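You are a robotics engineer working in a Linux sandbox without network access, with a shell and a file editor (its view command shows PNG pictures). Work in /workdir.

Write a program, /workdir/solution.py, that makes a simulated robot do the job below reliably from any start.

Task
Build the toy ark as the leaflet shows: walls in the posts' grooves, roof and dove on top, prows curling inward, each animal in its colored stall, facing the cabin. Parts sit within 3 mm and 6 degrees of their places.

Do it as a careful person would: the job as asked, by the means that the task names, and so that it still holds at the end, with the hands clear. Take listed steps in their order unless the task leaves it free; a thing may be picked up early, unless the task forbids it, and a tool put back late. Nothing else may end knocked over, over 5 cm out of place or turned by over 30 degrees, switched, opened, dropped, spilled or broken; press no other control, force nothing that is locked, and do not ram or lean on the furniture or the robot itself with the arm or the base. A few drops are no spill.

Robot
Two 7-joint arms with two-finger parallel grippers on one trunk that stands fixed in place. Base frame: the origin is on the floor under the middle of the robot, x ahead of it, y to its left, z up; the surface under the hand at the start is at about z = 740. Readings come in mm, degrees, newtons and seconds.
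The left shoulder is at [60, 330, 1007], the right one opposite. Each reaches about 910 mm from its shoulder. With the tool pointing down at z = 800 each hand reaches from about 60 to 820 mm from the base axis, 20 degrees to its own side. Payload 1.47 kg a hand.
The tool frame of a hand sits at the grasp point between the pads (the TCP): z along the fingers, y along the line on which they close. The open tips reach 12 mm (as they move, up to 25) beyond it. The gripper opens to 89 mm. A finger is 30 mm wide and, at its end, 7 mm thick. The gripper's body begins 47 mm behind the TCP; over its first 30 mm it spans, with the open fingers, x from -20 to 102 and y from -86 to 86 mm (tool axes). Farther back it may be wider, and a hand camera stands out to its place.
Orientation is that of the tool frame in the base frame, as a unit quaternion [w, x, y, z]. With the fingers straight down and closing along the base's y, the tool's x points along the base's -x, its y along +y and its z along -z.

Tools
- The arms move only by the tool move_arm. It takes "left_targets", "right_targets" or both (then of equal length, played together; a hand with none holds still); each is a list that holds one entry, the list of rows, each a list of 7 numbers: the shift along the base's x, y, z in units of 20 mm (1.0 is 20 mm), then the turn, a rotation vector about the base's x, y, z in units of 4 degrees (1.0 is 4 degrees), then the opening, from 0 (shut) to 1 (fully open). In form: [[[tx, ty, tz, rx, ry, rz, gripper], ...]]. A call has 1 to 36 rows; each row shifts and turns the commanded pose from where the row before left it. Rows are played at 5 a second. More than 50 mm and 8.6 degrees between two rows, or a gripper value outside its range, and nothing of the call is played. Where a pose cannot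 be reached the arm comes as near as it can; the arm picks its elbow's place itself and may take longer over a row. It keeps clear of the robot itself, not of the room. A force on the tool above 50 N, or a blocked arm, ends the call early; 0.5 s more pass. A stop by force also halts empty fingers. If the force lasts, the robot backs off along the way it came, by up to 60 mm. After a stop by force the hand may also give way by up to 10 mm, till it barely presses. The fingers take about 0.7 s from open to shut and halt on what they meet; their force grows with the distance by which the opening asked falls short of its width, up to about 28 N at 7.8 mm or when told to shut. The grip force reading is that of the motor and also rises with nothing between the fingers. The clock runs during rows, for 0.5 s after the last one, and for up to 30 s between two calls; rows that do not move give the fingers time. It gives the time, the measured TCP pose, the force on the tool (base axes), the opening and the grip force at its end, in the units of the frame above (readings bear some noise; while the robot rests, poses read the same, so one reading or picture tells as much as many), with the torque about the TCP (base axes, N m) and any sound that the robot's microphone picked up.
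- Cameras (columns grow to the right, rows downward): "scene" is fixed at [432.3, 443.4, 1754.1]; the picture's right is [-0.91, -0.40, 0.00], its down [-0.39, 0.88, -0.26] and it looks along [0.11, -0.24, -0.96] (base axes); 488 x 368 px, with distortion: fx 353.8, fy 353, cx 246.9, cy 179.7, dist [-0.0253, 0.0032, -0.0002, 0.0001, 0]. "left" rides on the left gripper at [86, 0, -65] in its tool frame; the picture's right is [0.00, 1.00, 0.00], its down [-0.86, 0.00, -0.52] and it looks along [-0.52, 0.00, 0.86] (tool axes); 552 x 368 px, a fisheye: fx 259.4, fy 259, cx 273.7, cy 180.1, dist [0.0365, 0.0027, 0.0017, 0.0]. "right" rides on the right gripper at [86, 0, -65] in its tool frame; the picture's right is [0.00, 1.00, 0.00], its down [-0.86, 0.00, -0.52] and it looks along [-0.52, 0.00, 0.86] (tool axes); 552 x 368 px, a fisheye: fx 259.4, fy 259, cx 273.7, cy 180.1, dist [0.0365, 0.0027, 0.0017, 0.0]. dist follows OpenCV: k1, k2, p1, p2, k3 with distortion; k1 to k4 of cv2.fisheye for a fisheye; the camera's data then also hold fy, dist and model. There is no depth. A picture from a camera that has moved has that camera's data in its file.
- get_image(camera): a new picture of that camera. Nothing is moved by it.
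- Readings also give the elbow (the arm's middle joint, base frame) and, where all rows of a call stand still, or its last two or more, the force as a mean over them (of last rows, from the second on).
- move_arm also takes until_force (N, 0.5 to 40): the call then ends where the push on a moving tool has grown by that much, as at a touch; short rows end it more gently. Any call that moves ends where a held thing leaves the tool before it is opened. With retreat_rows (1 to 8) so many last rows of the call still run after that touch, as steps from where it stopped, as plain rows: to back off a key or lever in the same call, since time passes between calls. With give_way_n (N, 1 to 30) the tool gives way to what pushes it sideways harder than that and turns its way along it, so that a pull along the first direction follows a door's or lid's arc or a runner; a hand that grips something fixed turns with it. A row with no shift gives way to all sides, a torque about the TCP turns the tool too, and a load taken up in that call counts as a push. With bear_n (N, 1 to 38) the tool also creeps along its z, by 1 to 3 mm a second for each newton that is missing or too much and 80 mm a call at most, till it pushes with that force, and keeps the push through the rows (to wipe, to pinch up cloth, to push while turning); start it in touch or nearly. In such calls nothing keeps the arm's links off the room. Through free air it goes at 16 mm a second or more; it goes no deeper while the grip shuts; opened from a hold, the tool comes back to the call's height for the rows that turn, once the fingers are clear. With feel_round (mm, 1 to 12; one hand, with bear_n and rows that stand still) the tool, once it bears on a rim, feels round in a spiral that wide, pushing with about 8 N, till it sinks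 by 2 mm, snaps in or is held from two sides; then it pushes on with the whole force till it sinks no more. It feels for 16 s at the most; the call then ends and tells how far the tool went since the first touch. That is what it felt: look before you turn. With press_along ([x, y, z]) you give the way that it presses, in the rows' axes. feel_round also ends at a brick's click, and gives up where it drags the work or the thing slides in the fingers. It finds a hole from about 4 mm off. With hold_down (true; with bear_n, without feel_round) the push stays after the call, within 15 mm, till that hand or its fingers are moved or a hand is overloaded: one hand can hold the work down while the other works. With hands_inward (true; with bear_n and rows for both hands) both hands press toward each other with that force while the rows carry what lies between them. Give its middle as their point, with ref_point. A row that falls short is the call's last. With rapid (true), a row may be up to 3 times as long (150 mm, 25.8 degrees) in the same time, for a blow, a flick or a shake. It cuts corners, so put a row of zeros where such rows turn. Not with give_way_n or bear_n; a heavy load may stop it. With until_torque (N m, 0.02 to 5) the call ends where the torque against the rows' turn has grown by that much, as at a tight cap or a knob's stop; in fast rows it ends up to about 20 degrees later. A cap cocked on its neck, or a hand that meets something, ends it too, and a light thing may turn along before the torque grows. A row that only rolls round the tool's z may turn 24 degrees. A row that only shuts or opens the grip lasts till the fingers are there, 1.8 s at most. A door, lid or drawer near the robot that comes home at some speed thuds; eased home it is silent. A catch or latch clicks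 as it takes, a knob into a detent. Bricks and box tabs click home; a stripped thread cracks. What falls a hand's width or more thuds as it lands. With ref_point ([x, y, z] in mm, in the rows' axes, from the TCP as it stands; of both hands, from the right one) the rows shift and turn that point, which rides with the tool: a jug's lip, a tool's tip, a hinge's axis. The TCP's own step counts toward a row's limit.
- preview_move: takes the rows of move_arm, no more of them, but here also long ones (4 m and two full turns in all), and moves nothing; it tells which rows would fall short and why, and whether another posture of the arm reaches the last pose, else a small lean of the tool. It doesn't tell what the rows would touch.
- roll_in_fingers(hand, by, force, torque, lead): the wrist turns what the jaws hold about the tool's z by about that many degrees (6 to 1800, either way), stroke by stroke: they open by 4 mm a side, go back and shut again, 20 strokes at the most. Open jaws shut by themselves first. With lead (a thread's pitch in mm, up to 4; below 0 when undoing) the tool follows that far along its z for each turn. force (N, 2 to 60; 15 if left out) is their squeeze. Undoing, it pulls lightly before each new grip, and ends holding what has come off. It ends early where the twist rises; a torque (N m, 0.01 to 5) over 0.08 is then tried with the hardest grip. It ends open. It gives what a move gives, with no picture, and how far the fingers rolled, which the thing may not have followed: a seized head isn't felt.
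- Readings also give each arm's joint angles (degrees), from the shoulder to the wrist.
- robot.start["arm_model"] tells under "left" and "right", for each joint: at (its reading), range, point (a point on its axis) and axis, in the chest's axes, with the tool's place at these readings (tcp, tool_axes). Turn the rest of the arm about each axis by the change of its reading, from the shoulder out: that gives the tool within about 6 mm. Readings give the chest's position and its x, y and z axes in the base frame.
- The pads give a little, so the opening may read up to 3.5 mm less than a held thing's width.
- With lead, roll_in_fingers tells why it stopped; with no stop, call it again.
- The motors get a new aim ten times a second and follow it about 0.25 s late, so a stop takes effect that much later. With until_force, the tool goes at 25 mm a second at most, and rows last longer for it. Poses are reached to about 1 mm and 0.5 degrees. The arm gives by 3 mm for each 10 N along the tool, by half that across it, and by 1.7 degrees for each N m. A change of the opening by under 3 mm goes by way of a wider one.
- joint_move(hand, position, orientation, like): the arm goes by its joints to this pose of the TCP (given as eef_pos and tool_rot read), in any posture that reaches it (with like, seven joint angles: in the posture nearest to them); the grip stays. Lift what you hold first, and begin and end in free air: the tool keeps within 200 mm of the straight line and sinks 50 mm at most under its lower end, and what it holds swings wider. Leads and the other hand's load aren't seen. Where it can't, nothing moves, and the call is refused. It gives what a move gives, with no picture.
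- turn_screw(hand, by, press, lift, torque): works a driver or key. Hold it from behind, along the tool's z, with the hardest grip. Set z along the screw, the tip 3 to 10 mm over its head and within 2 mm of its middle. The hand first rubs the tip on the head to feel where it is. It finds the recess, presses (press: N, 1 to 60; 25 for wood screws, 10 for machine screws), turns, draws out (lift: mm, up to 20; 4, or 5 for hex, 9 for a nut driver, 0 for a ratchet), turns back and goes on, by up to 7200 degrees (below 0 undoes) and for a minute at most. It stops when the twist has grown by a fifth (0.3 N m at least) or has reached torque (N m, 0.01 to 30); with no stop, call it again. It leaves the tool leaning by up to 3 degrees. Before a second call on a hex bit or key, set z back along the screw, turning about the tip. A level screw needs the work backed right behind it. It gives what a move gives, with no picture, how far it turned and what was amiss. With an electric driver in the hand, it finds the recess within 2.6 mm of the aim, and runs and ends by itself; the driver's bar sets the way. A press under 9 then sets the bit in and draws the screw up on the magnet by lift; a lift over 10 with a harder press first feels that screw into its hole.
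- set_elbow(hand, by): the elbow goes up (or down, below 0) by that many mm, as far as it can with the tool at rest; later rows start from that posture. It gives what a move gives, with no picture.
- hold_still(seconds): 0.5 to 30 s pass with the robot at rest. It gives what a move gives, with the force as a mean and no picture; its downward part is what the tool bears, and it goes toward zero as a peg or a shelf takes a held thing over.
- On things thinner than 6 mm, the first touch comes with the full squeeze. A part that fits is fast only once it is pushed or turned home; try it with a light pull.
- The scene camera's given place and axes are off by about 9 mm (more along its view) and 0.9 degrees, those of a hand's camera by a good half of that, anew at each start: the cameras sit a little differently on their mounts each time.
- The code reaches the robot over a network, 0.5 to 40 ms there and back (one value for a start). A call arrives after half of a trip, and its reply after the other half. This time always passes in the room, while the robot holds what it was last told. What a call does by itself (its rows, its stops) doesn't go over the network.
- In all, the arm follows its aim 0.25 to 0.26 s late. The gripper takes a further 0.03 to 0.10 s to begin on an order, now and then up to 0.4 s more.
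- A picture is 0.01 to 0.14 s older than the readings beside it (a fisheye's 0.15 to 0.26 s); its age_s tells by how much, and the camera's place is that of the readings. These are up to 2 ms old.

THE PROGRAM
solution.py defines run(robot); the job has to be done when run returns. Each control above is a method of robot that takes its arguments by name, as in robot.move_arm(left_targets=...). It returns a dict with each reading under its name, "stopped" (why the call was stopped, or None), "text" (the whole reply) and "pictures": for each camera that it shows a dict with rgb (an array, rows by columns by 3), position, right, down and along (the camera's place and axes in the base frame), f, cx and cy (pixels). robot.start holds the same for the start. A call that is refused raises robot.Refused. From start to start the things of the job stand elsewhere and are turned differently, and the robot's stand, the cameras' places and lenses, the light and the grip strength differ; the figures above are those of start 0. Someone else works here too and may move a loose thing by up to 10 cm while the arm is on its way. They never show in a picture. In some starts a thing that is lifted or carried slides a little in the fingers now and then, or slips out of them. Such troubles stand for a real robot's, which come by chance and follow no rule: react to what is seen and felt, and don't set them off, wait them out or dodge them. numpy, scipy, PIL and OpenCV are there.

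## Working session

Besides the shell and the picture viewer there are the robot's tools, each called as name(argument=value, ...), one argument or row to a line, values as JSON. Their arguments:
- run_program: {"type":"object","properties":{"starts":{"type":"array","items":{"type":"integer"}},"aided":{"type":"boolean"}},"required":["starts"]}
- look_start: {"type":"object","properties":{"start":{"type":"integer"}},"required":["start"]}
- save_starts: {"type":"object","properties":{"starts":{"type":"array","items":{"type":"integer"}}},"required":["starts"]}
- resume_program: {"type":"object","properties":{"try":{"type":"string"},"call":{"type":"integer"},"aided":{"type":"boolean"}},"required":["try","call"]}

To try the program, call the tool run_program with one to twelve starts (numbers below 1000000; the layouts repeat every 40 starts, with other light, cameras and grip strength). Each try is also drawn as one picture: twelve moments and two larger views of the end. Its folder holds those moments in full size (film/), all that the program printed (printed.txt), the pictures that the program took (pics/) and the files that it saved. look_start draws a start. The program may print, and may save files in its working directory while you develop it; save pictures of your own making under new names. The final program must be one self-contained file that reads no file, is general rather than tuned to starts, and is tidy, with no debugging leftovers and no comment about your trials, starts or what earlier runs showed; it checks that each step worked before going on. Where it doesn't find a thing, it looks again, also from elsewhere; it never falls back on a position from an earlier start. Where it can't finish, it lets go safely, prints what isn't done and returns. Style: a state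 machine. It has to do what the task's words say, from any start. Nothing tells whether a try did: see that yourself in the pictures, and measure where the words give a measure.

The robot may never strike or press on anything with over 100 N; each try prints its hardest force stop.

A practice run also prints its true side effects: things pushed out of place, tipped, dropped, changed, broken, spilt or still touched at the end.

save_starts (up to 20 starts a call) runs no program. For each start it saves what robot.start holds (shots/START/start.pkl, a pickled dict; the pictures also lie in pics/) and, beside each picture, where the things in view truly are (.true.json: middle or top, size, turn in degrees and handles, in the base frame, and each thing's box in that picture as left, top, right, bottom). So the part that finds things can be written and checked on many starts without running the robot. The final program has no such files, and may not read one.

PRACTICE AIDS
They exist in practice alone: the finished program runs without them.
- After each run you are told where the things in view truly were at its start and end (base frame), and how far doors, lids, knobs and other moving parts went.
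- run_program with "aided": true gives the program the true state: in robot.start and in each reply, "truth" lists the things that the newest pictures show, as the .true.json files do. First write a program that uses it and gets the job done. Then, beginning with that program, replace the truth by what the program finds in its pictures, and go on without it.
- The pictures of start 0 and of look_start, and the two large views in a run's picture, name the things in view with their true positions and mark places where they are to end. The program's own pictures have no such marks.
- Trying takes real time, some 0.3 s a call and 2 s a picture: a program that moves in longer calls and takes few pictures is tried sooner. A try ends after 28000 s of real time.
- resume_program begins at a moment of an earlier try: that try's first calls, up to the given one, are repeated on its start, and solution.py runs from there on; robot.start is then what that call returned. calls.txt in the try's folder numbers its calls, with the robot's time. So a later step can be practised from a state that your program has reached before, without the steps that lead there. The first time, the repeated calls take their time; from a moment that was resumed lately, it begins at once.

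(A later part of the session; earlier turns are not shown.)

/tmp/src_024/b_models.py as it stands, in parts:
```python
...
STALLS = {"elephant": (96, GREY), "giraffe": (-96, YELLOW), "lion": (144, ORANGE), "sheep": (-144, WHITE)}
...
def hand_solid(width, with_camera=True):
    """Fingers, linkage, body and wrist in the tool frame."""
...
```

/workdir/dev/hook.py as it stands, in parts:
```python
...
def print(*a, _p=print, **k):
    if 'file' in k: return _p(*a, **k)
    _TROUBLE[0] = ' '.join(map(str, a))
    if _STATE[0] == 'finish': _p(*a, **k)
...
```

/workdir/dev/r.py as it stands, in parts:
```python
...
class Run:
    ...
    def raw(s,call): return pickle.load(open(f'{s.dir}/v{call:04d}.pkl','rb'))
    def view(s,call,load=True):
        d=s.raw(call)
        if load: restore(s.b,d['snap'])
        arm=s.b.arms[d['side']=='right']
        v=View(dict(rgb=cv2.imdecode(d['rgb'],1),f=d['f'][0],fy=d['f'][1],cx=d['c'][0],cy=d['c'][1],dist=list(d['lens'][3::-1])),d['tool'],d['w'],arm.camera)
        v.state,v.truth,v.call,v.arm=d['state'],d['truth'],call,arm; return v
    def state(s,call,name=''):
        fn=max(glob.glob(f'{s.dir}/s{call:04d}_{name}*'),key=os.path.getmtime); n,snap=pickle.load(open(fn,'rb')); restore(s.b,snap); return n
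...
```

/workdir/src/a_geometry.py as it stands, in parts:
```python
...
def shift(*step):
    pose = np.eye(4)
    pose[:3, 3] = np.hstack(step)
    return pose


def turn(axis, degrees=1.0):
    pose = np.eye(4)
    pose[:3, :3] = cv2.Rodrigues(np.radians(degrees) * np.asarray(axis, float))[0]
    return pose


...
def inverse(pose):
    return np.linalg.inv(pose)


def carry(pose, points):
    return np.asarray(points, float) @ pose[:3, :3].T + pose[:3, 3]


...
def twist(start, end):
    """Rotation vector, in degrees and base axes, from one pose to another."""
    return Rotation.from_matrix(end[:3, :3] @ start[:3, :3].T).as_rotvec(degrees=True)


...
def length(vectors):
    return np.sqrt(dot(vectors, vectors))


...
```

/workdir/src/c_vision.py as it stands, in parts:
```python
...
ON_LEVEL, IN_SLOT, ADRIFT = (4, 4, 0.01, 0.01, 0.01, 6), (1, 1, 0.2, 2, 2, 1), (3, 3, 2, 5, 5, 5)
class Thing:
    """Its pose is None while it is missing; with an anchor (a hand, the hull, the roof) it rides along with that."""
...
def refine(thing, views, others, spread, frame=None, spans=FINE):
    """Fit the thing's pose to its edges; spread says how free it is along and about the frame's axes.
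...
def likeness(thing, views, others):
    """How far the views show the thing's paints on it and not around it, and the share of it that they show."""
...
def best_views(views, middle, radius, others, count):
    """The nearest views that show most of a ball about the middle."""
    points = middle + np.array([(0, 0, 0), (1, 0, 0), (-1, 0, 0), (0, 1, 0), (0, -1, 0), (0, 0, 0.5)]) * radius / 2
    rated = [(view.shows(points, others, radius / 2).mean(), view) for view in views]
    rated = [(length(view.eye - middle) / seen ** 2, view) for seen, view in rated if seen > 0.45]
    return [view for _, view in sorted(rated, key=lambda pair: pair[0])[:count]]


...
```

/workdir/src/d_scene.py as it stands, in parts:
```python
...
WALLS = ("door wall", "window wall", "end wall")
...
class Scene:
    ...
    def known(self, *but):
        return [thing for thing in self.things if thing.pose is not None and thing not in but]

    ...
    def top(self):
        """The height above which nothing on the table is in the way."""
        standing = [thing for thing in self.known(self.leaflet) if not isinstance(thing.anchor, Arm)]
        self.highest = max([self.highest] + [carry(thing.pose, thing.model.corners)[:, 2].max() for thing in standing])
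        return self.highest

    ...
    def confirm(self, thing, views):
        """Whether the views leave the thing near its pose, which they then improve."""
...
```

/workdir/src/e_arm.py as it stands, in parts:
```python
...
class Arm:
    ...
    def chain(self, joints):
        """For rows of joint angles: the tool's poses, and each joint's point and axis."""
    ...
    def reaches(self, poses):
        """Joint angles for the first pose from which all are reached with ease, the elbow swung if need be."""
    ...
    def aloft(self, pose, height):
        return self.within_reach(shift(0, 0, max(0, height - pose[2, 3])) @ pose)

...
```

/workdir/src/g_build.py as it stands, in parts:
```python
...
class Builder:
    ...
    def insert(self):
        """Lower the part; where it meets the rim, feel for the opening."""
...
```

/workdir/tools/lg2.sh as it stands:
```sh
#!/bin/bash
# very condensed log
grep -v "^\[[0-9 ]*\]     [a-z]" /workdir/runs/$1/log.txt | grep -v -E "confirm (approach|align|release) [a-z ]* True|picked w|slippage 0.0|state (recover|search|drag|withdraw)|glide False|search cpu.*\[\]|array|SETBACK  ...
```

```bash
cd /workdir; cat src/e_arm.py src/f_plan.py
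```

```text
# ------------------------------------------------------------------ the arms

LONGEST_STRETCH = 640.0


def down(yaw, lean=0.0, towards=0.0):
    """Fingers down with the camera at yaw + 180 degrees, then leant so that they point towards a heading."""
    return turn(carry(turn(Z, towards), -Y), lean) @ turn(Z, yaw) @ turn(Y, 180)


class Setback(Exception):
    """A step did not go as planned; the text says what was seen or felt."""


class Arm:
    def __init__(self, robot, side):
        self.robot, self.side, self.sign = robot, side, 1 if side == "left" else -1
        model, chest = robot.start["arm_model"][side], np.array(robot.start["chest position"])
        self.home, self.ranges = np.array(model["at"]), np.array(model["range"])
        self.points, self.axes = model["point"] + chest, unit(np.array(model["axis"]))
        self.home_tool = shift(model["tcp"] + chest)
        self.home_tool[:3, :3] = Rotation.from_matrix(np.transpose(model["tool_axes"])).as_matrix()
        self.shoulder = self.points[1]
        self.parking = shift(330, 520 * self.sign, 1080) @ down(180)
        self.camera, self.barred = Camera(), []
        self.note(robot.start)
        self.aim, self.opening = self.pose, min(self.width, FULL_OPENING)

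    def note(self, reply):
        self.pose = shift(reply[self.side + "_eef_pos"])
        self.pose[:3, :3] = Rotation.from_quat(np.roll(reply[self.side + "_tool_rot"], -1)).as_matrix()
        self.width = reply[self.side + "_gripper_width"]
        self.force = np.array(reply[self.side + "_force"])
        self.stopped = reply.get("stopped")

    def chain(self, joints):
        """For rows of joint angles: the tool's poses, and each joint's point and axis."""
        poses, points, axes = np.tile(np.eye(4), (len(joints), 1, 1)), [], []
        for point, axis, angles in zip(self.points, self.axes, (joints - self.home).T):
            points.append(poses[:, :3, :3] @ point + poses[:, :3, 3])
            axes.append(poses[:, :3, :3] @ axis)
            poses[:, :3, :3] = poses[:, :3, :3] @ Rotation.from_rotvec(np.outer(angles, axis), True).as_matrix()
            poses[:, :3, 3] = points[-1] - poses[:, :3, :3] @ point
        return poses @ self.home_tool, np.stack(points, 1), np.stack(axes, 1)

    def posture(self, poses, swivel):
        """Elbow-up joint angles for the poses, and whether the arm can take each with ease."""
        poses = np.array(poses).reshape(-1, 4, 4)
        joints = np.tile([0.0, 20, swivel, 90, 0, 70, 0], (len(poses), 1))
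        joints[:, 0] = self.axes[0, 2] * heading((poses[:, :3, 3] - 247 * poses[:, :3, 2] - self.shoulder).T)
        free = [0, 1, 3, 4, 5, 6]
        for step in range(14):
            tools, points, axes = self.chain(joints)
            swing = Rotation.from_matrix(poses[:, :3, :3] @ tools[:, :3, :3].transpose(0, 2, 1)).as_rotvec()
            if not step:
                joints[:, 6] = np.sign((swing * axes[:, 6]).sum(1)) * np.degrees(length(swing))
                continue
            error = np.c_[(poses[:, :3, 3] - tools[:, :3, 3]) / 300, swing]
            rates = np.concatenate([np.cross(axes, tools[:, None, :3, 3] - points) / 300, axes], 2)[:, free]
            change = np.linalg.solve(rates @ rates.transpose(0, 2, 1) + 3e-4 * np.eye(6), rates @ error[..., None])[..., 0]
            joints[:, free] += np.degrees(change) / np.maximum(1, np.abs(change).max(1) / 0.4)[:, None]
        joints[:, 6] = (joints[:, 6] + 180) % 360 - 180
        legal = ((joints > self.ranges[:, 0] + 8) & (joints < self.ranges[:, 1] - 8)).all(1)
        legal &= (joints[:, 5] > 10) & (np.abs(joints[:, 4]) < 125) & (length(error) < 0.003)
        return joints, legal & (length(points[:, 4] - self.shoulder) < LONGEST_STRETCH + 5)

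    def spare(self, poses):
        """A quick estimate of the reach, in mm, that is left at each pose."""
        wrist = poses[:, :3, 3] - 247 * poses[:, :3, 2] - self.shoulder
        return LONGEST_STRETCH - np.hypot(dot(wrist, poses[:, :3, 2]), length(np.cross(wrist, poses[:, :3, 2])) - 76)

    def reaches(self, poses):
        """Joint angles for the first pose from which all are reached with ease, the elbow swung if need be."""
        if any(length((poses[0] - pose)[:3, 3]) < 15 and length(twist(poses[0], pose)) < 8 for pose in self.barred):
            return None
        for swivel in (0, 30, -30, 60):
            joints, legal = self.posture(poses, swivel)
            if legal.all() and np.ptp(joints, axis=0).max() < 60:
                return joints[0].tolist()
        return None

    def rows(self, goal, step=40.0):
        """Rows that take the commanded pose straight to the goal."""
        way, swing = goal[:3, 3] - self.aim[:3, 3], twist(self.aim, goal)
        count = int(max(1, np.ceil(length(way) / step), np.ceil(length(swing) / 8)))
        return [np.r_[way / 20 / count, swing / 4 / count, self.opening / FULL_OPENING].tolist()] * count

    def play(self, rows, **options):
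        self.note(self.robot.move_arm(**{self.side + "_targets": [rows]}, **options))

    def glide(self, goal, step=40.0, touch=None):
        """Go straight to the goal; with touch, stop at a push of that many newtons and say so."""
        start, rows = self.aim, self.rows(goal, step)
        self.aim = goal
        for first in range(0, len(rows), 36):
            self.play(rows[first:first + 36], **({"until_force": touch} if touch else {}))
            if self.stopped:
                way = unit(goal[:3, 3] - start[:3, 3])
                self.aim = shift(way * (way @ (self.pose - goal)[:3, 3])) @ goal
                if not touch:
                    raise Setback(f"the {self.side} arm was {self.stopped}")
                return True
        return False

    def edge(self, goal, touch=6.0):
        """Go to the goal with care, through what ought to be free air."""
        if self.glide(goal, 5, touch):
            raise Setback(f"the {self.side} arm was {self.stopped}")

    def steer(self, hold, target, gain, step=5.0, touch=2.5):
        """Take a held part to the target's height, making up for a share of its measured error on the way."""
        now, pivot = self.pose @ hold, (self.aim @ hold)[:3, 3]
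        way, swing = (target - now)[:3, 3] * [gain, gain, 1], gain * twist(now, target)
        return self.glide(shift(pivot + way) @ turn(swing) @ shift(-pivot) @ self.aim, step, touch)

    def rub(self, radius, push):
        """Go round a small circle while bearing down."""
        steps = np.diff(np.vstack([(0, 0), circle(0, 0, radius, 8), (radius, 0), (0, 0)]), axis=0)
        self.play([[x / 20, y / 20, 0, 0, 0, 0, self.opening / FULL_OPENING] for x, y in steps.tolist()],
                  bear_n=push, press_along=[0, 0, -1])
        self.aim = shift(0, 0, self.pose[2, 3] - 0.3 * push - self.aim[2, 3]) @ self.aim

    def jump(self, goal, *then):
        """Go to the goal by the joints, in a posture that also suits the poses that follow."""
        joints = self.reaches([goal, *then]) or self.reaches([goal]) or self.posture(goal, 0)[0][0].tolist()
        orientation = np.roll(Rotation.from_matrix(goal[:3, :3]).as_quat(), 1)
        self.note(self.robot.joint_move(hand=self.side, position=goal[:3, 3].tolist(),
                                        orientation=orientation.tolist(), like=joints))
        self.aim = self.pose if self.stopped else goal
        if self.stopped:
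            raise Setback(f"the {self.side} arm was {self.stopped}")

    def within_reach(self, pose):
        """The pose, drawn in towards the shoulder if it has to be."""
        inwards = unit((self.shoulder - pose[:3, 3]) * [1, 1, 0])
        poses = [shift(inwards * distance) @ pose for distance in range(0, 400, 8)]
        return poses[np.argmax(self.spare(np.array(poses)) > -1)]

    def aloft(self, pose, height):
        return self.within_reach(shift(0, 0, max(0, height - pose[2, 3])) @ pose)

    def travel(self, goal, height, *then):
        """Rise to the height, cross over and come down to the goal."""
        if self.aim[2, 3] < height - 5:
            self.glide(self.aloft(self.aim, height))
        hub, above = shift(480, 280 * self.sign, max(height, 1020)), self.aloft(goal, height)
        nearer = shift(90 * unit((hub - above)[:3, 3])) @ above
        for *detour, end in ([above], [nearer], [hub @ down(180), above],
                             [hub @ down(90 * self.sign), hub @ down(180), nearer]):
            try:
                for pose in detour:
                    self.jump(pose)
                self.jump(end, goal, *then)
                break
            except self.robot.Refused:
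                if detour:
                    self.glide(shift((hub - self.aim)[:3, 3]) @ self.aim)
        else:
            self.barred.append(goal)
            raise Setback(f"the {self.side} arm finds no way to {goal[:3, 3].round()}")
        if end is nearer:
            self.glide(above)
        if length((self.aim - goal)[:3, 3]) > 1:
            self.edge(goal)

    def grip(self, opening):
        self.opening = float(np.clip(opening, 0, FULL_OPENING))
        self.play(self.rows(self.aim))

    def rest(self):
        self.note(self.robot.hold_still(seconds=0.5))

    def look(self):
        self.rest()
        picture = self.robot.get_image(camera=self.side)["pictures"][self.side]
        return View(picture, self.pose, self.width, self.camera)

# ------------------------------------------------------------------ plans

LEANS = (0, 12, -12, 24, -24, 36, -36, 45, -45, 54, -54)
GAP = 4.0
DETOUR = 5.0
CLEARINGS = 4
HANDY_DEPTH, HANDY_REACH = 705.0, 762.0


class Grasp(NamedTuple):
    """The tool's pose in a thing's frame, the width between the pads, the opening on the way in, and its flaws."""
    tool: np.ndarray
    width: float
    opening: int
    cost: float = 0.0
    square: bool = True


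class Move(NamedTuple):
    """An arm takes a thing to a place by a grasp or, with a pull, hooks it and draws it that way."""
    cost: float
    thing: Thing
    arm: Arm
    grasp: Grasp
    place: Place = None
    pull: np.ndarray = None


def pinch(model, pad, square):
    """The grasp that results when pads, 10 mm from their ends at this frame, close on the model."""
    points = carry(inverse(pad), model.cloud)
    beside = np.maximum(np.abs(points[:, 0]) - 15, np.abs(points[:, 2] + 6) - 16)
    between = points[beside < 0]
    if len(between) < 6:
        return None
    low, high = between[:, 1].min(), between[:, 1].max()
    opening = round(high - low + (2 if square else 3.5) * GAP)
    patches = [between[np.abs(between[:, 1] - face) < (0.6 if square else 1.2), ::2] for face in (low, high)]
    centres = np.array([patch.mean(0) for patch in patches])
    lever = length(carry(pad, np.insert(centres.mean(0), 1, 0)) - model.mass_centre)
    cost = length(centres[0] - centres[1]) / 8 + (lever + abs(centres[0, 0])) / 30
    if square:
        cost += (22 / (10 + min(2 * abs(np.linalg.det(np.cov(patch.T, bias=True))) ** 0.25 for patch in patches))) ** 5
    else:
        slope = np.ptp(points[beside < 3, 1]) - (high - low)
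        cost += 2 + slope + (10 / (4 + min(length(np.ptp(patch, axis=0)) for patch in patches))) ** 2
    tool = pad @ shift(0, (low + high) / 2, 10 - fingertip(high - low))
    if cost > 6 or opening > FULL_OPENING or \
            hand_solid(opening).distance(carry(inverse(tool), model.cloud), 3).min() < 2.5:
        return None
    return Grasp(tool, high - low, opening, cost, square)


@lru_cache(None)
def grasps(name, up, square):
    """Ways to pinch a part that rests with this direction up: square on its flat sides, or any other way."""
    model, found = MODELS[name], []
    axis = min((Y, X, Z), key=lambda direction: abs(direction @ up) // 0.4)
    up = unit(up - axis * (axis @ up))
    level = shift(model.mass_centre)
    level[:3, :3] = np.c_[np.cross(axis, up), axis, up]
    for skew, lean in itertools.product(range(0, 180, 30), LEANS):
        frame = level @ turn(Z, skew)
        if square != (np.abs(frame[0 if name == "post" else 1:2, 1]).max() > 0.99):
            continue
        points, tried = carry(inverse(frame), model.cloud), []
        corner = np.abs(turn(Y, lean)[2, :3]) @ (15, 0, 10)
        for along in np.ptp(points[:, 0]) * np.array([0, 0.15, -0.15, 0.3, -0.3]):
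            top = points[np.abs(points[:, 0] - along) < 15, 2].max()
            tried += [pinch(model, frame @ shift(along, 0, lowest + corner) @ turn(Y, lean) @ down(0), square)
                      for lowest in np.unique(np.maximum(top - np.array([13, 20, 28, 38]), points[:, 2].min() + 2))]
        tried = sorted(filter(None, tried), key=lambda grasp: grasp.cost)[:10 if square else 4]
        found += [grasp._replace(tool=grasp.tool @ turn(Z, flip)) for grasp in tried for flip in (0, 180)]
    return found


@lru_cache(None)
def repertoire(name, ups, kinds):
    """The grasps of these kinds for all the directions up, with their tool poses and the corners of their hands."""
    choices = [grasp for up in ups for square in kinds for grasp in grasps(name, up, square)]
    hands = [carry(grasp.tool, hand_solid(grasp.opening).corners) for grasp in choices]
    return choices, np.array([grasp.tool for grasp in choices]), np.array(hands, "f4")


class Planner:
    """Chooses moves for the scene as it stands."""

    def __init__(self, scene, arms):
        self.scene, self.arms, self.rated = scene, arms, {}

    def cloud(self, thing, middle):
        """Points of all other things near the middle."""
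        points = np.vstack([carry(other.pose, other.model.cloud) for other in self.scene.known(thing)])
        return points[length((points - middle)[:, :2]) < 220]

    def clearance(self, tool, opening, cloud):
        hand = hand_solid(opening)
        lowest = carry(tool, hand.corners)[:, 2].min()
        points = carry(inverse(tool), cloud[cloud[:, 2] > lowest - 8])
        return min(hand.distance(points, 8).min(initial=8), lowest - self.scene.table + 1)

    def fits(self, arm, thing, place, grasp, room=1.5):
        tool = place.pose @ grasp.tool
        return (self.clearance(tool, grasp.opening, self.cloud(thing, tool[:3, 3])) > room and
                arm.reaches([shift(0, 0, place.rise) @ tool, tool]))

    def rate(self, part, place, choices, tools, hands):
        """What it costs each arm (rows) to hold the part at the place by each grasp (columns)."""
        pose, key = place.pose, (place.pose.tobytes(), id(choices))
        if key in self.rated:
            return self.rated[key]
        tools = pose @ tools
        lean = np.degrees(np.arccos(-tools[:, 2, 2].clip(-1, 1)))
        spare = np.array([np.minimum(arm.spare(tools), arm.spare(shift(0, 0, place.rise) @ tools)) for arm in self.arms])
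        usable = (spare > 0) & (lean < max(LEANS) + 3) & (np.abs(tools[:, 2, 1]) < 0.45)
        room = (hands @ pose[2, :3].astype("f4")).min(1) + pose[2, 3] - self.scene.table + 1
        if place.anchor or not place.cost:
            cloud = self.cloud(part, pose[:3, 3])
            for index in np.flatnonzero(usable.any(0) & (room > 1.5)):
                room[index] = self.clearance(tools[index], choices[index].opening, cloud)
        costs = (lean / 30) ** 2 + (np.maximum(30 - spare, 0) / 30) ** 2 + (np.maximum(8 - room, 0) / 4) ** 2
        return self.rated.setdefault(key, np.where(usable & (room > 1.5), costs, np.inf).astype("f4"))

    def stops(self, part, reserved=(), lying=False):
        """Places where the part can wait: free slots, and roomy spots on the table."""
        scene, model = self.scene, part.model
        stops = [Place(inverse(stand.pose) @ pose, stand, SLOT_DEPTH, 1.0)
                 for stand, pose in scene.slots(part.name, lying) if not scene.clashes(Thing(part.name, pose), part)]
        rests = [] if part.name in WALLS else model.rests[:1]
        if lying:
            rests = [rest for rest in model.rests if rest[2, 2] > 0.9 or abs(rest[2, 1]) > 0.9 or
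                     part.name in ("post", "roof", *WALLS)]
        for rest in rests:
            radius, wobble = length(carry(rest, model.corners)[:, :2]).max() + 10, (11 / model.tipping(rest)) ** 2
            stops += [Place(flat(*spot, scene.table, yaw) @ rest, cost=wobble + (max(45 - room, 0) / 25) ** 2)
                      for spot, room in scene.free_spots(part, radius, reserved)[:6 if lying else 16]
                      for yaw in range(0, 360, 30)]
        return stops

    def route(self, part, seats, stops, kinds=(True,)):
        """The first move on the cheapest way, by any of the stops, to one of the seats; with no seats, to a stop."""
        places = [Place(part.pose), *seats, *stops]
        ups = sorted({tuple(place.pose[2, :3].round(1) + 0.0) for place in places})
        choices, tools, hands = repertoire(part.name, tuple(ups), kinds)
        if not choices:
            return None
        costs = np.array([self.rate(part, place, choices, tools, hands) for place in places])
        flaws, rough = np.array([(grasp.cost, not grasp.square) for grasp in choices], "f4").T
        tolls = np.array([flaws + place.cost + DETOUR * (bool(place.cost) + rough * bool(place.anchor))
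                          for place in places], "f4")[:, None]
        goals = np.array([bool(place.cost) != bool(seats) for place in places]) & (np.arange(len(places)) > 0)
        for _ in range(80):
            left = np.where(goals, 0, np.inf).astype("f4")
            for _ in range(4 if stops else 1):
                onward = costs + tolls + left[:, None, None]
                left = np.minimum(left, (costs + onward.min(0)).min((1, 2)))
            if np.isinf(left[0]):
                return None
            here, holds, totals = 0, [], costs + onward.min(0)
            while not goals[here]:
                way = np.unravel_index(totals[here].argmin(), totals[here].shape)
                holds += [(here, *way), (here := onward[:, way[0], way[1]].argmin(), *way)]
            failed = next((hold for hold in holds
                           if not self.fits(self.arms[hold[1]], part, places[hold[0]], choices[hold[2]])), None)
            if failed is None:
                place, arm, grasp = holds[1]
                return Move(left[0], part, self.arms[arm], choices[grasp], places[place])
            place, arm, grasp = failed
            alike = (length(tools[:, :3, 3] - tools[grasp, :3, 3]) < 8) & (dot(tools[:, :3, 0], tools[grasp, :3, 0]) > 0.999)
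            costs[place, arm, alike] = np.inf
        return None

    def relay(self, part, seats, reserved=()):
        """A move by way of a stop, with a square grasp if that will do; a fallen part may be turned over by stages."""
        return (self.route(part, seats, self.stops(part, reserved)) or
                self.route(part, seats, self.stops(part, reserved, part.pose[2, 2] < 0.9), (True, False)))

    def bring(self, parts, seats):
        """The best move that takes one of the parts to one of the seats, or on its way there."""
        move = cheapest(self.route(part, seats, []) for part in parts)
        if move and move.cost < 2 * DETOUR:
            return move
        return cheapest([move, *(self.relay(part, seats) for part in parts)])

    def clear(self, things, reserved=()):
        """A move that sets one of the things aside."""
        return next(filter(None, (self.relay(thing, [], reserved) for thing in things if thing.moves < CLEARINGS)), None)

    def nearest_arm(self, point):
        return min(self.arms, key=lambda arm: length(arm.shoulder - point))

    def draw(self, thing, hooks, pull, goal):
        """Pull a thing by one of the hooks; if loose parts are in its way to the goal, set one aside first."""
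        scene, arm, moves = self.scene, self.nearest_arm((thing.pose @ hooks[0].tool)[:3, 3]), []
        for hook in hooks:
            tools = [shift(step) @ thing.pose @ hook.tool for step in (0 * Z, pull, HOVER * Z)]
            if arm.reaches(tools):
                cloud = self.cloud(thing, tools[0][:3, 3])
                room = min(self.clearance(tool, hook.opening, cloud) for tool in tools[:2])
                moves.append(Move(hook.cost + (DETOUR if room < 2 else 0), thing, arm, hook, pull=pull))
        move = cheapest(moves)
        if move:
            swept = [Thing(thing.name, pose) for pose in (shift(pull / 2) @ thing.pose, goal)]
            near = [part for part in scene.loose(thing) if min(separation(part, other) for other in swept) < 8]
            if move.cost >= DETOUR:
                near += scene.neighbours(thing, (thing.pose @ move.grasp.tool)[:3, 3])[:1]
            reserved = np.vstack([carry(other.pose, other.model.cloud) for other in swept])
            return self.clear(near, reserved) or (move if move.cost < DETOUR else None)
        return None

    def draw_hull(self, margin=0):
        """If some seats are hard to reach, draw the hull's farther end in with a fingertip in an outer stall."""
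        hull, shoulder = self.scene.hull, self.nearest_arm(self.scene.rack.middle).shoulder
        facing = turn(Z, 0 if hull.pose[0, 1] > 0 else 180)
        axis = (hull.pose @ facing)[:3, 0]
        end, slant = np.copysign(STALLS["lion"][0], axis[0]), abs(axis[0]) * STALLS["lion"][0]
        cabin = carry(hull.pose, [(55, 0, 0), (-55, 0, 0), (0, 43, 0), (0, -43, 0)])
        excess = max(hull.pose[0, 3] + slant - HANDY_DEPTH, length((cabin - shoulder)[:, :2]).max() - HANDY_REACH)
        if excess < -margin:
            return None
        way = np.clip(max(excess + slant, 1.7 * slant), 15, 40)
        stall = facing @ shift(end, -STALL_ROW, DECK - STALL_DEPTH + 2)
        hooks = [Grasp(stall @ down(0, lean, 90) @ shift(0, -21, 1 - fingertip(35)) @ turn(Z, flip), 0, 35, lean / 15)
                 for lean in (14, 24, 34) for flip in (0, 180)]
        goal = shift(-0.4 * way * X) @ hull.pose @ turn(Z, np.copysign(way / 4.3, end))
        return self.draw(hull, hooks, -(way + 4) * X, goal)

    def draw_roof(self, roof):
        """Hook the shut fingers behind the nearer end of the ridge, to turn it and draw it in."""
        along, across = (self.nearest_arm(roof.middle).shoulder - roof.middle) @ roof.pose[:3, :2]
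        facing = flat(0, 0, 0, 0 if across < 0 else 180)
        hooks = [Grasp(facing @ shift(-end * np.sign(along * across), behind, 38) @ down(-90, lean, 90) @
                       shift(15.5, 0, -fingertip(0)), 0, 0, lean / 15)
                 for end, behind, lean in ((40, 22, 15), (40, 22, 30), (40, 22, 42), (56, 22, 44), (56, 28, 55), (56, 34, 63))]
        pull = -55 * (roof.pose @ facing)[:3, 1]
        return self.draw(roof, hooks, pull, shift(pull / 2) @ roof.pose)

    def make_room(self, parts):
        """A move that takes one of the neighbours of the parts well away from them."""
        for part in parts:
            move = self.clear(self.scene.neighbours(part, part.middle), np.c_[circle(*part.middle[:2], 80), [0] * 12])
            if move:
                return move
        return None

    def next_move(self, job):
        """What to do next for the job: make the hull and the parts easy to reach, then bring a part to its seat."""
        scene, hull = self.scene, self.scene.hull
        parts = [part for part in scene.loose() if part.name == job.name]
        aboard = [part for part in scene.loose() if scene.aboard(part)]
        behind = [part for part in scene.loose() if part.name not in (*WALLS, "roof") and
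                  part.middle[0] > hull.middle[0] and abs(part.middle[1] - hull.middle[1]) < 260]
        begun, upright = any(part.job for part in scene.parts), any(part.pose[2, 2] > 0.9 for part in parts)
        return (self.clear(aboard) or self.make_room(aboard) or (None if begun else self.draw_hull()) or
                self.clear(behind) or self.bring(parts, scene.seats(job)) or
                upright and (self.draw_roof(*parts) if job.name == "roof" else self.draw_hull(20 * (job.name in WALLS))) or
                self.make_room(parts))


def cheapest(moves):
    return min(filter(None, moves), key=lambda move: move.cost, default=None)
```

```bash
cd /workdir; ls runs/026_start60 | grep -v pkl; sed -n 668,680p runs/026_start60/calls.txt | cut -c1-420; grep -A14 "^\[661 " runs/026_start60/log.txt | cut -c1-200 | head -24; cat runs/026_start60/printed.txt | head -20
```

```text
calls.txt
film
film.png
log.txt
pics
printed.txt
solution.py
668 1118.3 s get_image
669 1120.5 s move_arm
670 1122.4 s move_arm
671 1123.3 s move_arm
672 1126.5 s move_arm
673 1127.6 s move_arm
674 1132.4 s joint_move
675 1135.3 s move_arm
676 1136.3 s hold_still
677 1136.3 s get_image
678 1137.5 s hold_still
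679 1138.5 s hold_still
680 1139.2 s joint_move
[661 1105]   confirm release prow True 1.80 [-0.05 -0.59  0.01 -0.16  0.09  0.07] TRUE [ 0.3 -0.   0.6] yaw -0 tilt 0
[661 1105] ===== left prow [ 653.2 -195.3  746.1] yaw -90.0 up [-0.  0.  1.] cost 5.0 lean 36 36 -> [698. 350. 780.]   up [0. 0. 1.] tool [-2. -0. 70.]
[668 1118]   confirm approach prow True 1.54 [-0.15 -0.02  0.    0.18 -0.32  0.01] TRUE [ 0.  -0.4  0.5] yaw -0 tilt 0
[672 1126]   picked w 14.0 of 14.0 dev [-0.35 -0.   -0.34  0.    0.34  0.  ]
[677 1136]   confirm align hull False 0.20 [ 0. -0.  0. -0. -0.  0.] TRUE [-11.5  41.3  -0. ] yaw 3 tilt 0
[677 1136] SETBACK in align align: the hull is not seen where it was
[677 1136] state recover
[679 1138] state search
[693 1153]   FOUND hull [683.9 208.8 740. ] yaw -87.8 up [0. 0. 1.] 1.06 False TRUE [ 0.1  0.2 -0. ] yaw -0 tilt 0 mine tilt 0
[693 1153] search cpu 1 missing []
[697 1164]   confirm align hull True 1.23 [ 0.24  0.52  0.   -0.    0.   -0.1 ] TRUE [-0.4  0.4 -0. ] yaw -0 tilt 0
[701 1170]       glide True [-0.53 -0.15 -1.04  0.04  0.16  0.14] [0.  0.1 0.9]
[702 1172]       rub 1.0 [-0.8   0.66 -1.04  0.04  0.16  0.14] [ 0.2 -0.3  1.2]
[703 1175]       rub 1.6 [-0.82 -0.04 -1.04 -0.04  0.24  0.11] [0.9 0.6 0.9]
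[704 1178]       rub 2.2 [-0.42  0.27 -0.93 -0.09  0.08 -0.25] [-0.4  1.1  0.7]
[708 1181]       glide True [-0.76 -0.6  -1.03 -0.01  0.    0.29] [-0.1 -0.4  0.8]
```

```bash
cd /workdir; ls runs/026_start60/s06[67]*; cat > /tmp/j1.py <<'E'
import sys; sys.path.insert(0,'/workdir/dev')
from r import *
R=Run('026_start60'); print(R.state(672,'transport')); b=R.b; S=R.S
_, part, arm, grasp, place, _ = b.move
tool = place.pose @ inverse(part.offset)
hang = length(carry(part.offset, part.model.corners)).max(); H=S.top()+35+max(hang,35)
print('top',S.top(),'hang',hang,'H',H)
a=arm.aloft(arm.aim,H); goal=shift(place.rise*Z)@tool; e=arm.aloft(goal,H)
print(a.round(2),e.round(2),goal[:3,3])
ja=np.array(arm.reaches([a])); je=np.array(arm.reaches([e,goal,tool])); print(ja,je)
J=ja+np.linspace(0,1,21)[:,None]*(je-ja); T,P,_=arm.chain(J)
for t in T:
    pts=carry(t@part.offset,part.model.cloud); h=carry(t,hand_solid(14).corners)
    print(t[:3,3].round(), 'part low',pts[pts[:,2].argmin()].round(),'hand low',h[h[:,2].argmin()].round(), t[:3,2].round(2))
E
python /tmp/j1.py
```

```text
runs/026_start60/s0661_approach.pkl
runs/026_start60/s0661_choose.pkl
runs/026_start60/s0668_pick.pkl
runs/026_start60/s0672_transport.pkl
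runs/026_start60/s0675_align.pkl
runs/026_start60/s0677_recover.pkl
runs/026_start60/s0679_choose.pkl
runs/026_start60/s0679_search.pkl
transport
top 867.6394761314662 hang 70.91317915179445 H 973.5526552832606
[[  -0.01   -1.      0.01  646.01]
 [  -0.8     0.     -0.6  -187.43]
 [   0.6    -0.01   -0.8   973.55]
 [   0.      0.      0.      1.  ]] [[  0.01   1.     0.01 697.67]
 [  0.81  -0.01   0.59 346.98]
 [  0.59  -0.    -0.81 973.55]
 [  0.     0.     0.     1.  ]] [697.67 346.98 914.93]
[ 33.96  54.92   0.    44.37  33.66  62.39 -67.41] [ 11.03  38.5    0.    67.15 -35.93  83.41 107.51]
[ 646. -187.  974.] part low [ 640. -185.  904.] hand low [ 632. -190.  944.] [ 0.01 -0.6  -0.8 ]
[ 654. -165.  967.] part low [ 657. -169.  896.] hand low [ 667. -164.  936.] [ 0.02 -0.55 -0.84]
[ 662. -142.  960.] part low [ 660. -143.  889.] hand low [ 672. -138.  929.] [ 0.03 -0.49 -0.87]
[ 669. -118.  954.] part low [ 663. -116.  884.] hand low [ 677. -111.  923.] [ 0.04 -0.44 -0.9 ]
[676. -93. 949.] part low [665. -88. 879.] hand low [681. -83. 918.] [ 0.05 -0.38 -0.92]
[682. -68. 944.] part low [668. -61. 875.] hand low [684. -56. 913.] [ 0.06 -0.33 -0.94]
[688. -42. 940.] part low [670. -34. 872.] hand low [687. -28. 910.] [ 0.07 -0.27 -0.96]
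[693. -15. 937.] part low [672.  -7. 870.] hand low [689.  -0. 908.] [ 0.07 -0.2  -0.98]
[698.  12. 934.] part low [673.  20. 868.] hand low [690.  27. 906.] [ 0.08 -0.14 -0.99]
[702.  40. 932.] part low [675.  47. 867.] hand low [691.  55. 905.] [ 0.08 -0.08 -0.99]
[705.  67. 932.] part low [677.  74. 867.] hand low [692.  82. 905.] [ 0.08 -0.01 -1.  ]
[707.  96. 932.] part low [680.  89. 867.] hand low [696.  81. 905.] [ 0.08  0.05 -1.  ]
[709. 124. 933.] part low [683. 117. 867.] hand low [700. 109. 905.] [ 0.08  0.12 -0.99]
[710. 152. 934.] part low [687. 145. 868.] hand low [704. 137. 906.] [ 0.08  0.18 -0.98]
[711. 181. 937.] part low [690. 173. 870.] hand low [708. 167. 908.] [ 0.07  0.24 -0.97]
[710. 209. 941.] part low [694. 202. 872.] hand low [710. 197. 911.] [ 0.06  0.31 -0.95]
[709. 237. 946.] part low [697. 232. 876.] hand low [713. 227. 915.] [ 0.06  0.37 -0.93]
[707. 265. 951.] part low [699. 263. 881.] hand low [714. 257. 920.] [ 0.05  0.43 -0.9 ]
[705. 293. 958.] part low [702. 294. 887.] hand low [714. 288. 927.] [ 0.03  0.48 -0.87]
[702. 320. 965.] part low [704. 324. 895.] hand low [714. 319. 935.] [ 0.02  0.54 -0.84]
[698. 347. 974.] part low [705. 344. 904.] hand low [712. 349. 944.] [ 0.01  0.59 -0.81]
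```

```bash
cd /workdir; cat > /tmp/i1.py <<'E'
import sys; sys.path.insert(0,'/workdir/dev')
from r import *
def first_inspection(name):
    R=Run(name); cs=[c for c in R.calls if R.raw(c)['state']=='inspect']
    if not cs: return None,None
    cs=[c for c in cs if c-cs[0]<60][:8]
    views=[R.view(c) for c in cs]; R.S.confirm(R.S.hull,views); return R,views
for name in sys.argv[1:]:
    R,views=first_inspection(name)
    if R is None: continue
    S=R.S; print('==',name,len(views))
    for part in S.known():
        if not part.job: continue
        others,pose=S.known(part),part.pose
        near=best_views(views,part.middle,part.model.radius,others,4)
        if not near: print('  ',part.name,'no views'); continue
        lk=likeness(part,near,others)
        tips=[(0,0,0)] if part.name in ('post',*WALLS) else [(0,0,0),9*Y,-9*Y,12*X,-12*X]
        poses=[pose]+[pose@shift(3*Z)@turn(t) for t in tips]+[pose@turn(Z,180)]*(part.name in STALLS)
        res=[]
        for p in poses:
            t=Thing(part.name,p,ADRIFT); sh,n=refine(t,near,others,ADRIFT,shift(t.middle)); res.append((sh,n,t))
        b=max(res,key=lambda r:(r[0]-.5)*r[1]); a=res[0]
        d=lambda t:(length(t.middle-part.middle),length(twist(t.pose,pose)))
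        if part.name not in ('post',*WALLS) and (max(d(a[2])[0],d(b[2])[0])>1.5 or max(d(a[2])[1],d(b[2])[1])>3 or a[0]<0.62 or lk[1]<.2):
            print(f'   {part.name:9s} seen {lk[1]:.2f} like {lk[0]:.2f} nominal {a[0]:.2f} n{a[1]} d {d(a[2])[0]:.1f} {d(a[2])[1]:.1f} | best {b[0]:.2f} n{b[1]} d {d(b[2])[0]:.1f} {d(b[2])[1]:.1f}')
E
python /tmp/i1.py 026_start{44,50,52,53,54,55,56,58,59,60,61,63}
```

```text
== 026_start44 8
   door wall no views
   window wall no views
   lion      seen 0.68 like 0.75 nominal 0.73 n537 d 1.4 3.0 | best 0.73 n537 d 1.4 3.0
== 026_start50 8
   door wall no views
   window wall no views
   lion      seen 0.71 like 0.72 nominal 0.70 n619 d 0.2 3.2 | best 0.70 n619 d 0.2 3.2
   lion      seen 0.68 like 0.73 nominal 0.73 n535 d 0.5 3.2 | best 0.73 n544 d 0.5 3.1
== 026_start52 8
   window wall no views
   roof      seen 0.74 like 0.67 nominal 0.74 n836 d 2.0 0.8 | best 0.74 n837 d 2.1 0.8
== 026_start53 8
   window wall no views
   lion      seen 0.73 like 0.70 nominal 0.73 n611 d 1.5 3.7 | best 0.73 n611 d 1.5 3.7
== 026_start54 8
   door wall no views
   window wall no views
== 026_start55 8
   window wall no views
== 026_start56 8
   post no views
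   door wall no views
   window wall no views
   elephant  seen 0.60 like 0.37 nominal 0.79 n403 d 2.3 3.3 | best 0.79 n409 d 2.1 3.5
   lion      seen 0.70 like 0.71 nominal 0.67 n569 d 1.5 3.3 | best 0.68 n571 d 1.5 3.3
   roof      seen 0.80 like 0.75 nominal 0.73 n937 d 1.6 1.6 | best 0.73 n937 d 1.6 1.6
== 026_start58 8
   door wall no views
   window wall no views
   elephant  seen 0.71 like 0.40 nominal 0.75 n354 d 0.9 3.2 | best 0.75 n354 d 0.9 3.2
   giraffe   seen 0.57 like 0.72 nominal 0.75 n519 d 1.5 1.8 | best 0.75 n519 d 1.5 1.8
   lion      seen 0.69 like 0.70 nominal 0.66 n618 d 0.5 4.1 | best 0.66 n618 d 0.5 4.1
   sheep     seen 0.62 like 0.52 nominal 0.65 n436 d 0.5 1.6 | best 0.66 n443 d 0.4 3.2
== 026_start59 8
   post no views
   door wall no views
   window wall no views
   lion      seen 0.69 like 0.69 nominal 0.70 n581 d 1.0 3.7 | best 0.71 n581 d 1.1 3.6
   lion      seen 0.66 like 0.71 nominal 0.64 n575 d 0.8 4.6 | best 0.64 n575 d 0.8 4.6
== 026_start60 8
   window wall no views
   end wall no views
   elephant  seen 0.69 like 0.39 nominal 0.66 n478 d 1.2 3.4 | best 0.66 n478 d 1.2 3.4
   elephant  seen 0.70 like 0.31 nominal 0.72 n448 d 1.6 2.3 | best 0.72 n448 d 1.6 2.3
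   giraffe   seen 0.58 like 0.35 nominal 0.29 n539 d 3.2 0.7 | best 0.72 n559 d 9.3 13.2
   lion      seen 0.69 like 0.52 nominal 0.71 n552 d 0.7 3.8 | best 0.71 n554 d 0.7 3.8
== 026_start61 8
   door wall no views
   window wall no views
   elephant  seen 0.59 like 0.47 nominal 0.68 n390 d 2.1 3.2 | best 0.69 n399 d 2.0 3.4
   lion      seen 0.72 like 0.68 nominal 0.63 n597 d 1.5 2.1 | best 0.64 n600 d 1.4 2.1
== 026_start63 8
   door wall no views
   window wall no views
   lion      seen 0.70 like 0.71 nominal 0.72 n609 d 0.9 3.5 | best 0.73 n609 d 0.9 3.6
```

```bash
cd /workdir; for s in 44 50 52 53 54 55 56 58 59 61 63; do echo "== $s"; tools/lg2.sh 026_start$s 130 | sed '/state inspect/,$d' | grep -E "SETBACK|REFUSED|FOUND|STOP|ROUGH|PULL|TEXT|False|missing \['" | grep -v "FOUND hull" | cut -c1-135; done
```

```text
== 44
[78 110] ===== left hull [716.9 -65. 740.] yaw -90.1  cost 0.9 lean 14 PULL tool [-144. -47. 67.]
[103 171] ===== right sheep [582.4 -50.7 740.] yaw -140.0  cost 5.8 lean 0 0 -> [469. -260. 740.] STOP  tool [-0. -0. 35.]
[125 215] ===== right hull [699.6 -63.1 740.] yaw -80.5  cost 0.9 lean 14 PULL tool [144. -47. 67.]
[149 252] ===== left hull [683.7 -66.6 740.] yaw -90.3  cost 0.9 lean 14 PULL tool [-144. -47. 67.]
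[174 294] ===== right hull [676.2 -66.1 740.] yaw -86.5  cost 0.9 lean 14 PULL tool [144. -47. 67.]
[197 328] ===== left hull [670. -67.4 740.] yaw -90.1  cost 0.9 lean 14 PULL tool [-144. -47. 67.]
[335 570] REFUSED joint_move it found no way there; nothing moved
[335 570] REFUSED joint_move it found no way there; nothing moved
[360 620] REFUSED joint_move it found no way there; nothing moved
[447 771] ===== left elephant [873.4 305.8 740.] yaw 177.8  cost 8.6 lean 24 24 -> [469. 155. 740.] STOP  tool [19. -0. 39.]
== 50
[78 106] ===== left giraffe [805.1 11.7 739.7] yaw 4.6  cost 9.8 lean 24 24 -> [449. -295. 740.] STOP  tool [-17. -0. 52.]
[213 362] REFUSED joint_move it found no way there; nothing moved
[213 362] REFUSED joint_move it found no way there; nothing moved
[237 410] REFUSED joint_move it found no way there; nothing moved
[360 634] REFUSED joint_move it found no way there; nothing moved
[385 678] REFUSED joint_move it found no way there; nothing moved
[385 678] REFUSED joint_move it found no way there; nothing moved
== 52
[78 109] ===== right hull [717.4 139.9 739.6] yaw -88.9  cost 0.9 lean 14 PULL tool [144. -47. 67.]
[104 176] ===== left hull [711.3 139. 739.6] yaw -93.1  cost 0.9 lean 14 PULL tool [-144. -47. 67.]
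[127 211] ===== right hull [701.8 140.5 739.6] yaw -87.6  cost 0.9 lean 14 PULL tool [144. -47. 67.]
[462 816] REFUSED joint_move it found no way there; nothing moved
[462 816] REFUSED joint_move it found no way there; nothing moved
[633 1122] ===== right dove [820.3 -175.2 739.6] yaw -45.4  cost 11.6 lean 36 36 -> [545. -195. 746.] STOP  tool [-16. -0. 51.]
== 53
== 54
[78 110] ===== right hull [721.9 68.4 740.] yaw -82.8  cost 0.9 lean 14 PULL tool [144. -47. 67.]
[104 172] ===== left hull [705.5 64.9 740.] yaw -92.4  cost 0.9 lean 14 PULL tool [-144. -47. 67.]
[287 492] REFUSED joint_move it found no way there; nothing moved
[287 492] REFUSED joint_move it found no way there; nothing moved
[514 898] REFUSED joint_move it found no way there; nothing moved
[514 898] REFUSED joint_move it found no way there; nothing moved
[554 964] ===== right prow [653. -295.5 746.1] yaw -89.7 up [-0. 0.01 1.] cost 10.0 lean 0 0 -> [537. -295. 746.] STOP  tool [7. -
[617 1076] REFUSED joint_move it found no way there; nothing moved
[617 1076] REFUSED joint_move it found no way there; nothing moved
[617 1076] REFUSED joint_move it found no way there; nothing moved
[646 1133] REFUSED joint_move it found no way there; nothing moved
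[646 1133] REFUSED joint_move it found no way there; nothing moved
== 55
[78 109] ===== left hull [715.6 157. 739.2] yaw -94.4  cost 0.9 lean 14 PULL tool [-144. -47. 67.]
[102 167] ===== left hull [701.9 159.2 739.2] yaw -86.5  cost 0.9 lean 14 PULL tool [144. -47. 67.]
[575 1013] ===== right roof [759.3 -216. 739.2] yaw -0.3  cost 9.3 lean 0 0 -> [525. -40. 739.] STOP  tool [-21. 0. 62.]
== 56
[78 107] ===== left elephant [815. -19.2 739.9] yaw 77.5  cost 12.5 lean 36 36 -> [469. 145. 740.] STOP ROUGH  tool [2. 2. 38.]
[118 195] ===== right lion [808.2 41.9 739.9] yaw -123.6  cost 10.2 lean 36 36 -> [464. -300. 740.] STOP  tool [15. -0. 46.]
== 58
[90 156] REFUSED joint_move it found no way there; nothing moved
[90 156] REFUSED joint_move it found no way there; nothing moved
[580 1002] REFUSED joint_move it found no way there; nothing moved
[580 1002] REFUSED joint_move it found no way there; nothing moved
[594 1025] ===== right dove [481.4 -291.9 739.9] yaw -175.7  cost 8.8 lean 0 0 -> [545. -245. 746.] STOP  tool [-1. -0. 47.]
== 59
[248 421] REFUSED joint_move it found no way there; nothing moved
[376 643] STOP move_arm stopped in row 2 (left hand): the held thing left the tool; the commanded pose is now the measured one
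[376 643] TEXT move_arm stopped in row 2 (left hand): the held thing left the tool; the commanded pose is now the measured one
[376 643] SETBACK in transport transport: the left arm was stopped in row 2 (left hand): the held thing left the tool; the command
[401 677] FOUND giraffe [508.7 -103.4 739.8] yaw -165.5  1.55 False mine tilt 0
[647 1100] STOP joint_move stopped (right hand): the held thing left the tool; the commanded pose is now the measured one
[647 1100] TEXT joint_move stopped (right hand): the held thing left the tool; the commanded pose is now the measured one
[647 1100] SETBACK in transport transport: the right arm was stopped (right hand): the held thing left the tool; the commanded pos
[669 1126] FOUND roof [755.9 -328.7 739.8] yaw -171.3  1.51 False TRUE [0.1 -0.3 0.2] yaw 0 tilt 0 mine tilt 0
== 61
[78 108] ===== right hull [711.1 32.6 740.] yaw -86.3  cost 0.9 lean 14 PULL tool [144. -47. 67.]
[104 170] ===== left hull [701.1 30.6 740.] yaw -92.3  cost 0.9 lean 14 PULL tool [-144. -47. 67.]
[137 230] REFUSED joint_move it found no way there; nothing moved
[286 498] REFUSED joint_move it found no way there; nothing moved
[336 590] REFUSED joint_move it found no way there; nothing moved
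[351 614] ===== left elephant [776.4 334.1 740.] yaw 79.3  cost 7.7 lean 12 12 -> [564. -140. 740.] STOP  tool [-3. -0. 38.]
[529 943] ===== right sheep [525.5 -368.7 740.] yaw -178.5  cost 6.8 lean 0 0 -> [464. 0. 740.] STOP  tool [-0. -0. 35.]
[616 1102] REFUSED joint_move it found no way there; nothing moved
[616 1102] REFUSED joint_move it found no way there; nothing moved
[643 1154] REFUSED joint_move it found no way there; nothing moved
[643 1154] REFUSED joint_move it found no way there; nothing moved
[669 1204] REFUSED joint_move it found no way there; nothing moved
[669 1204] REFUSED joint_move it found no way there; nothing moved
[669 1204] REFUSED joint_move it found no way there; nothing moved
== 63
[78 108] ===== left lion [785.2 111.7 739.6] yaw -80.0  cost 9.0 lean 24 24 -> [469. 20. 740.] STOP  tool [-18. -0. 43.]
[89 151] REFUSED joint_move it found no way there; nothing moved
[89 151] REFUSED joint_move it found no way there; nothing moved
[114 200] REFUSED joint_move it found no way there; nothing moved
[114 200] REFUSED joint_move it found no way there; nothing moved
[215 374] REFUSED joint_move it found no way there; nothing moved
[215 374] REFUSED joint_move it found no way there; nothing moved
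[216 378] REFUSED joint_move it found no way there; nothing moved
[243 427] REFUSED joint_move it found no way there; nothing moved
[312 537] STOP move_arm stopped in row 6 (left hand): the held thing left the tool; the commanded pose is now the measured one
[312 537] TEXT move_arm stopped in row 6 (left hand): the held thing left the tool; the commanded pose is now the measured one
[312 537] SETBACK in measure measure: the left arm was stopped in row 6 (left hand): the held thing left the tool; the commanded p
[335 566] FOUND end wall [510.4 80. 769.6] yaw -19.6 up [0.99 -0.15 0.] 1.43 False TRUE [0.4 0.2 0.4] yaw -168 tilt 90 mine tilt 9
[335 566] ===== left end wall [510.4 80. 769.6] yaw -19.6 up [0.99 -0.15 0.] cost 17.0 lean 0 0 -> [502. 279. 770.] STOP up [-1. 0
```

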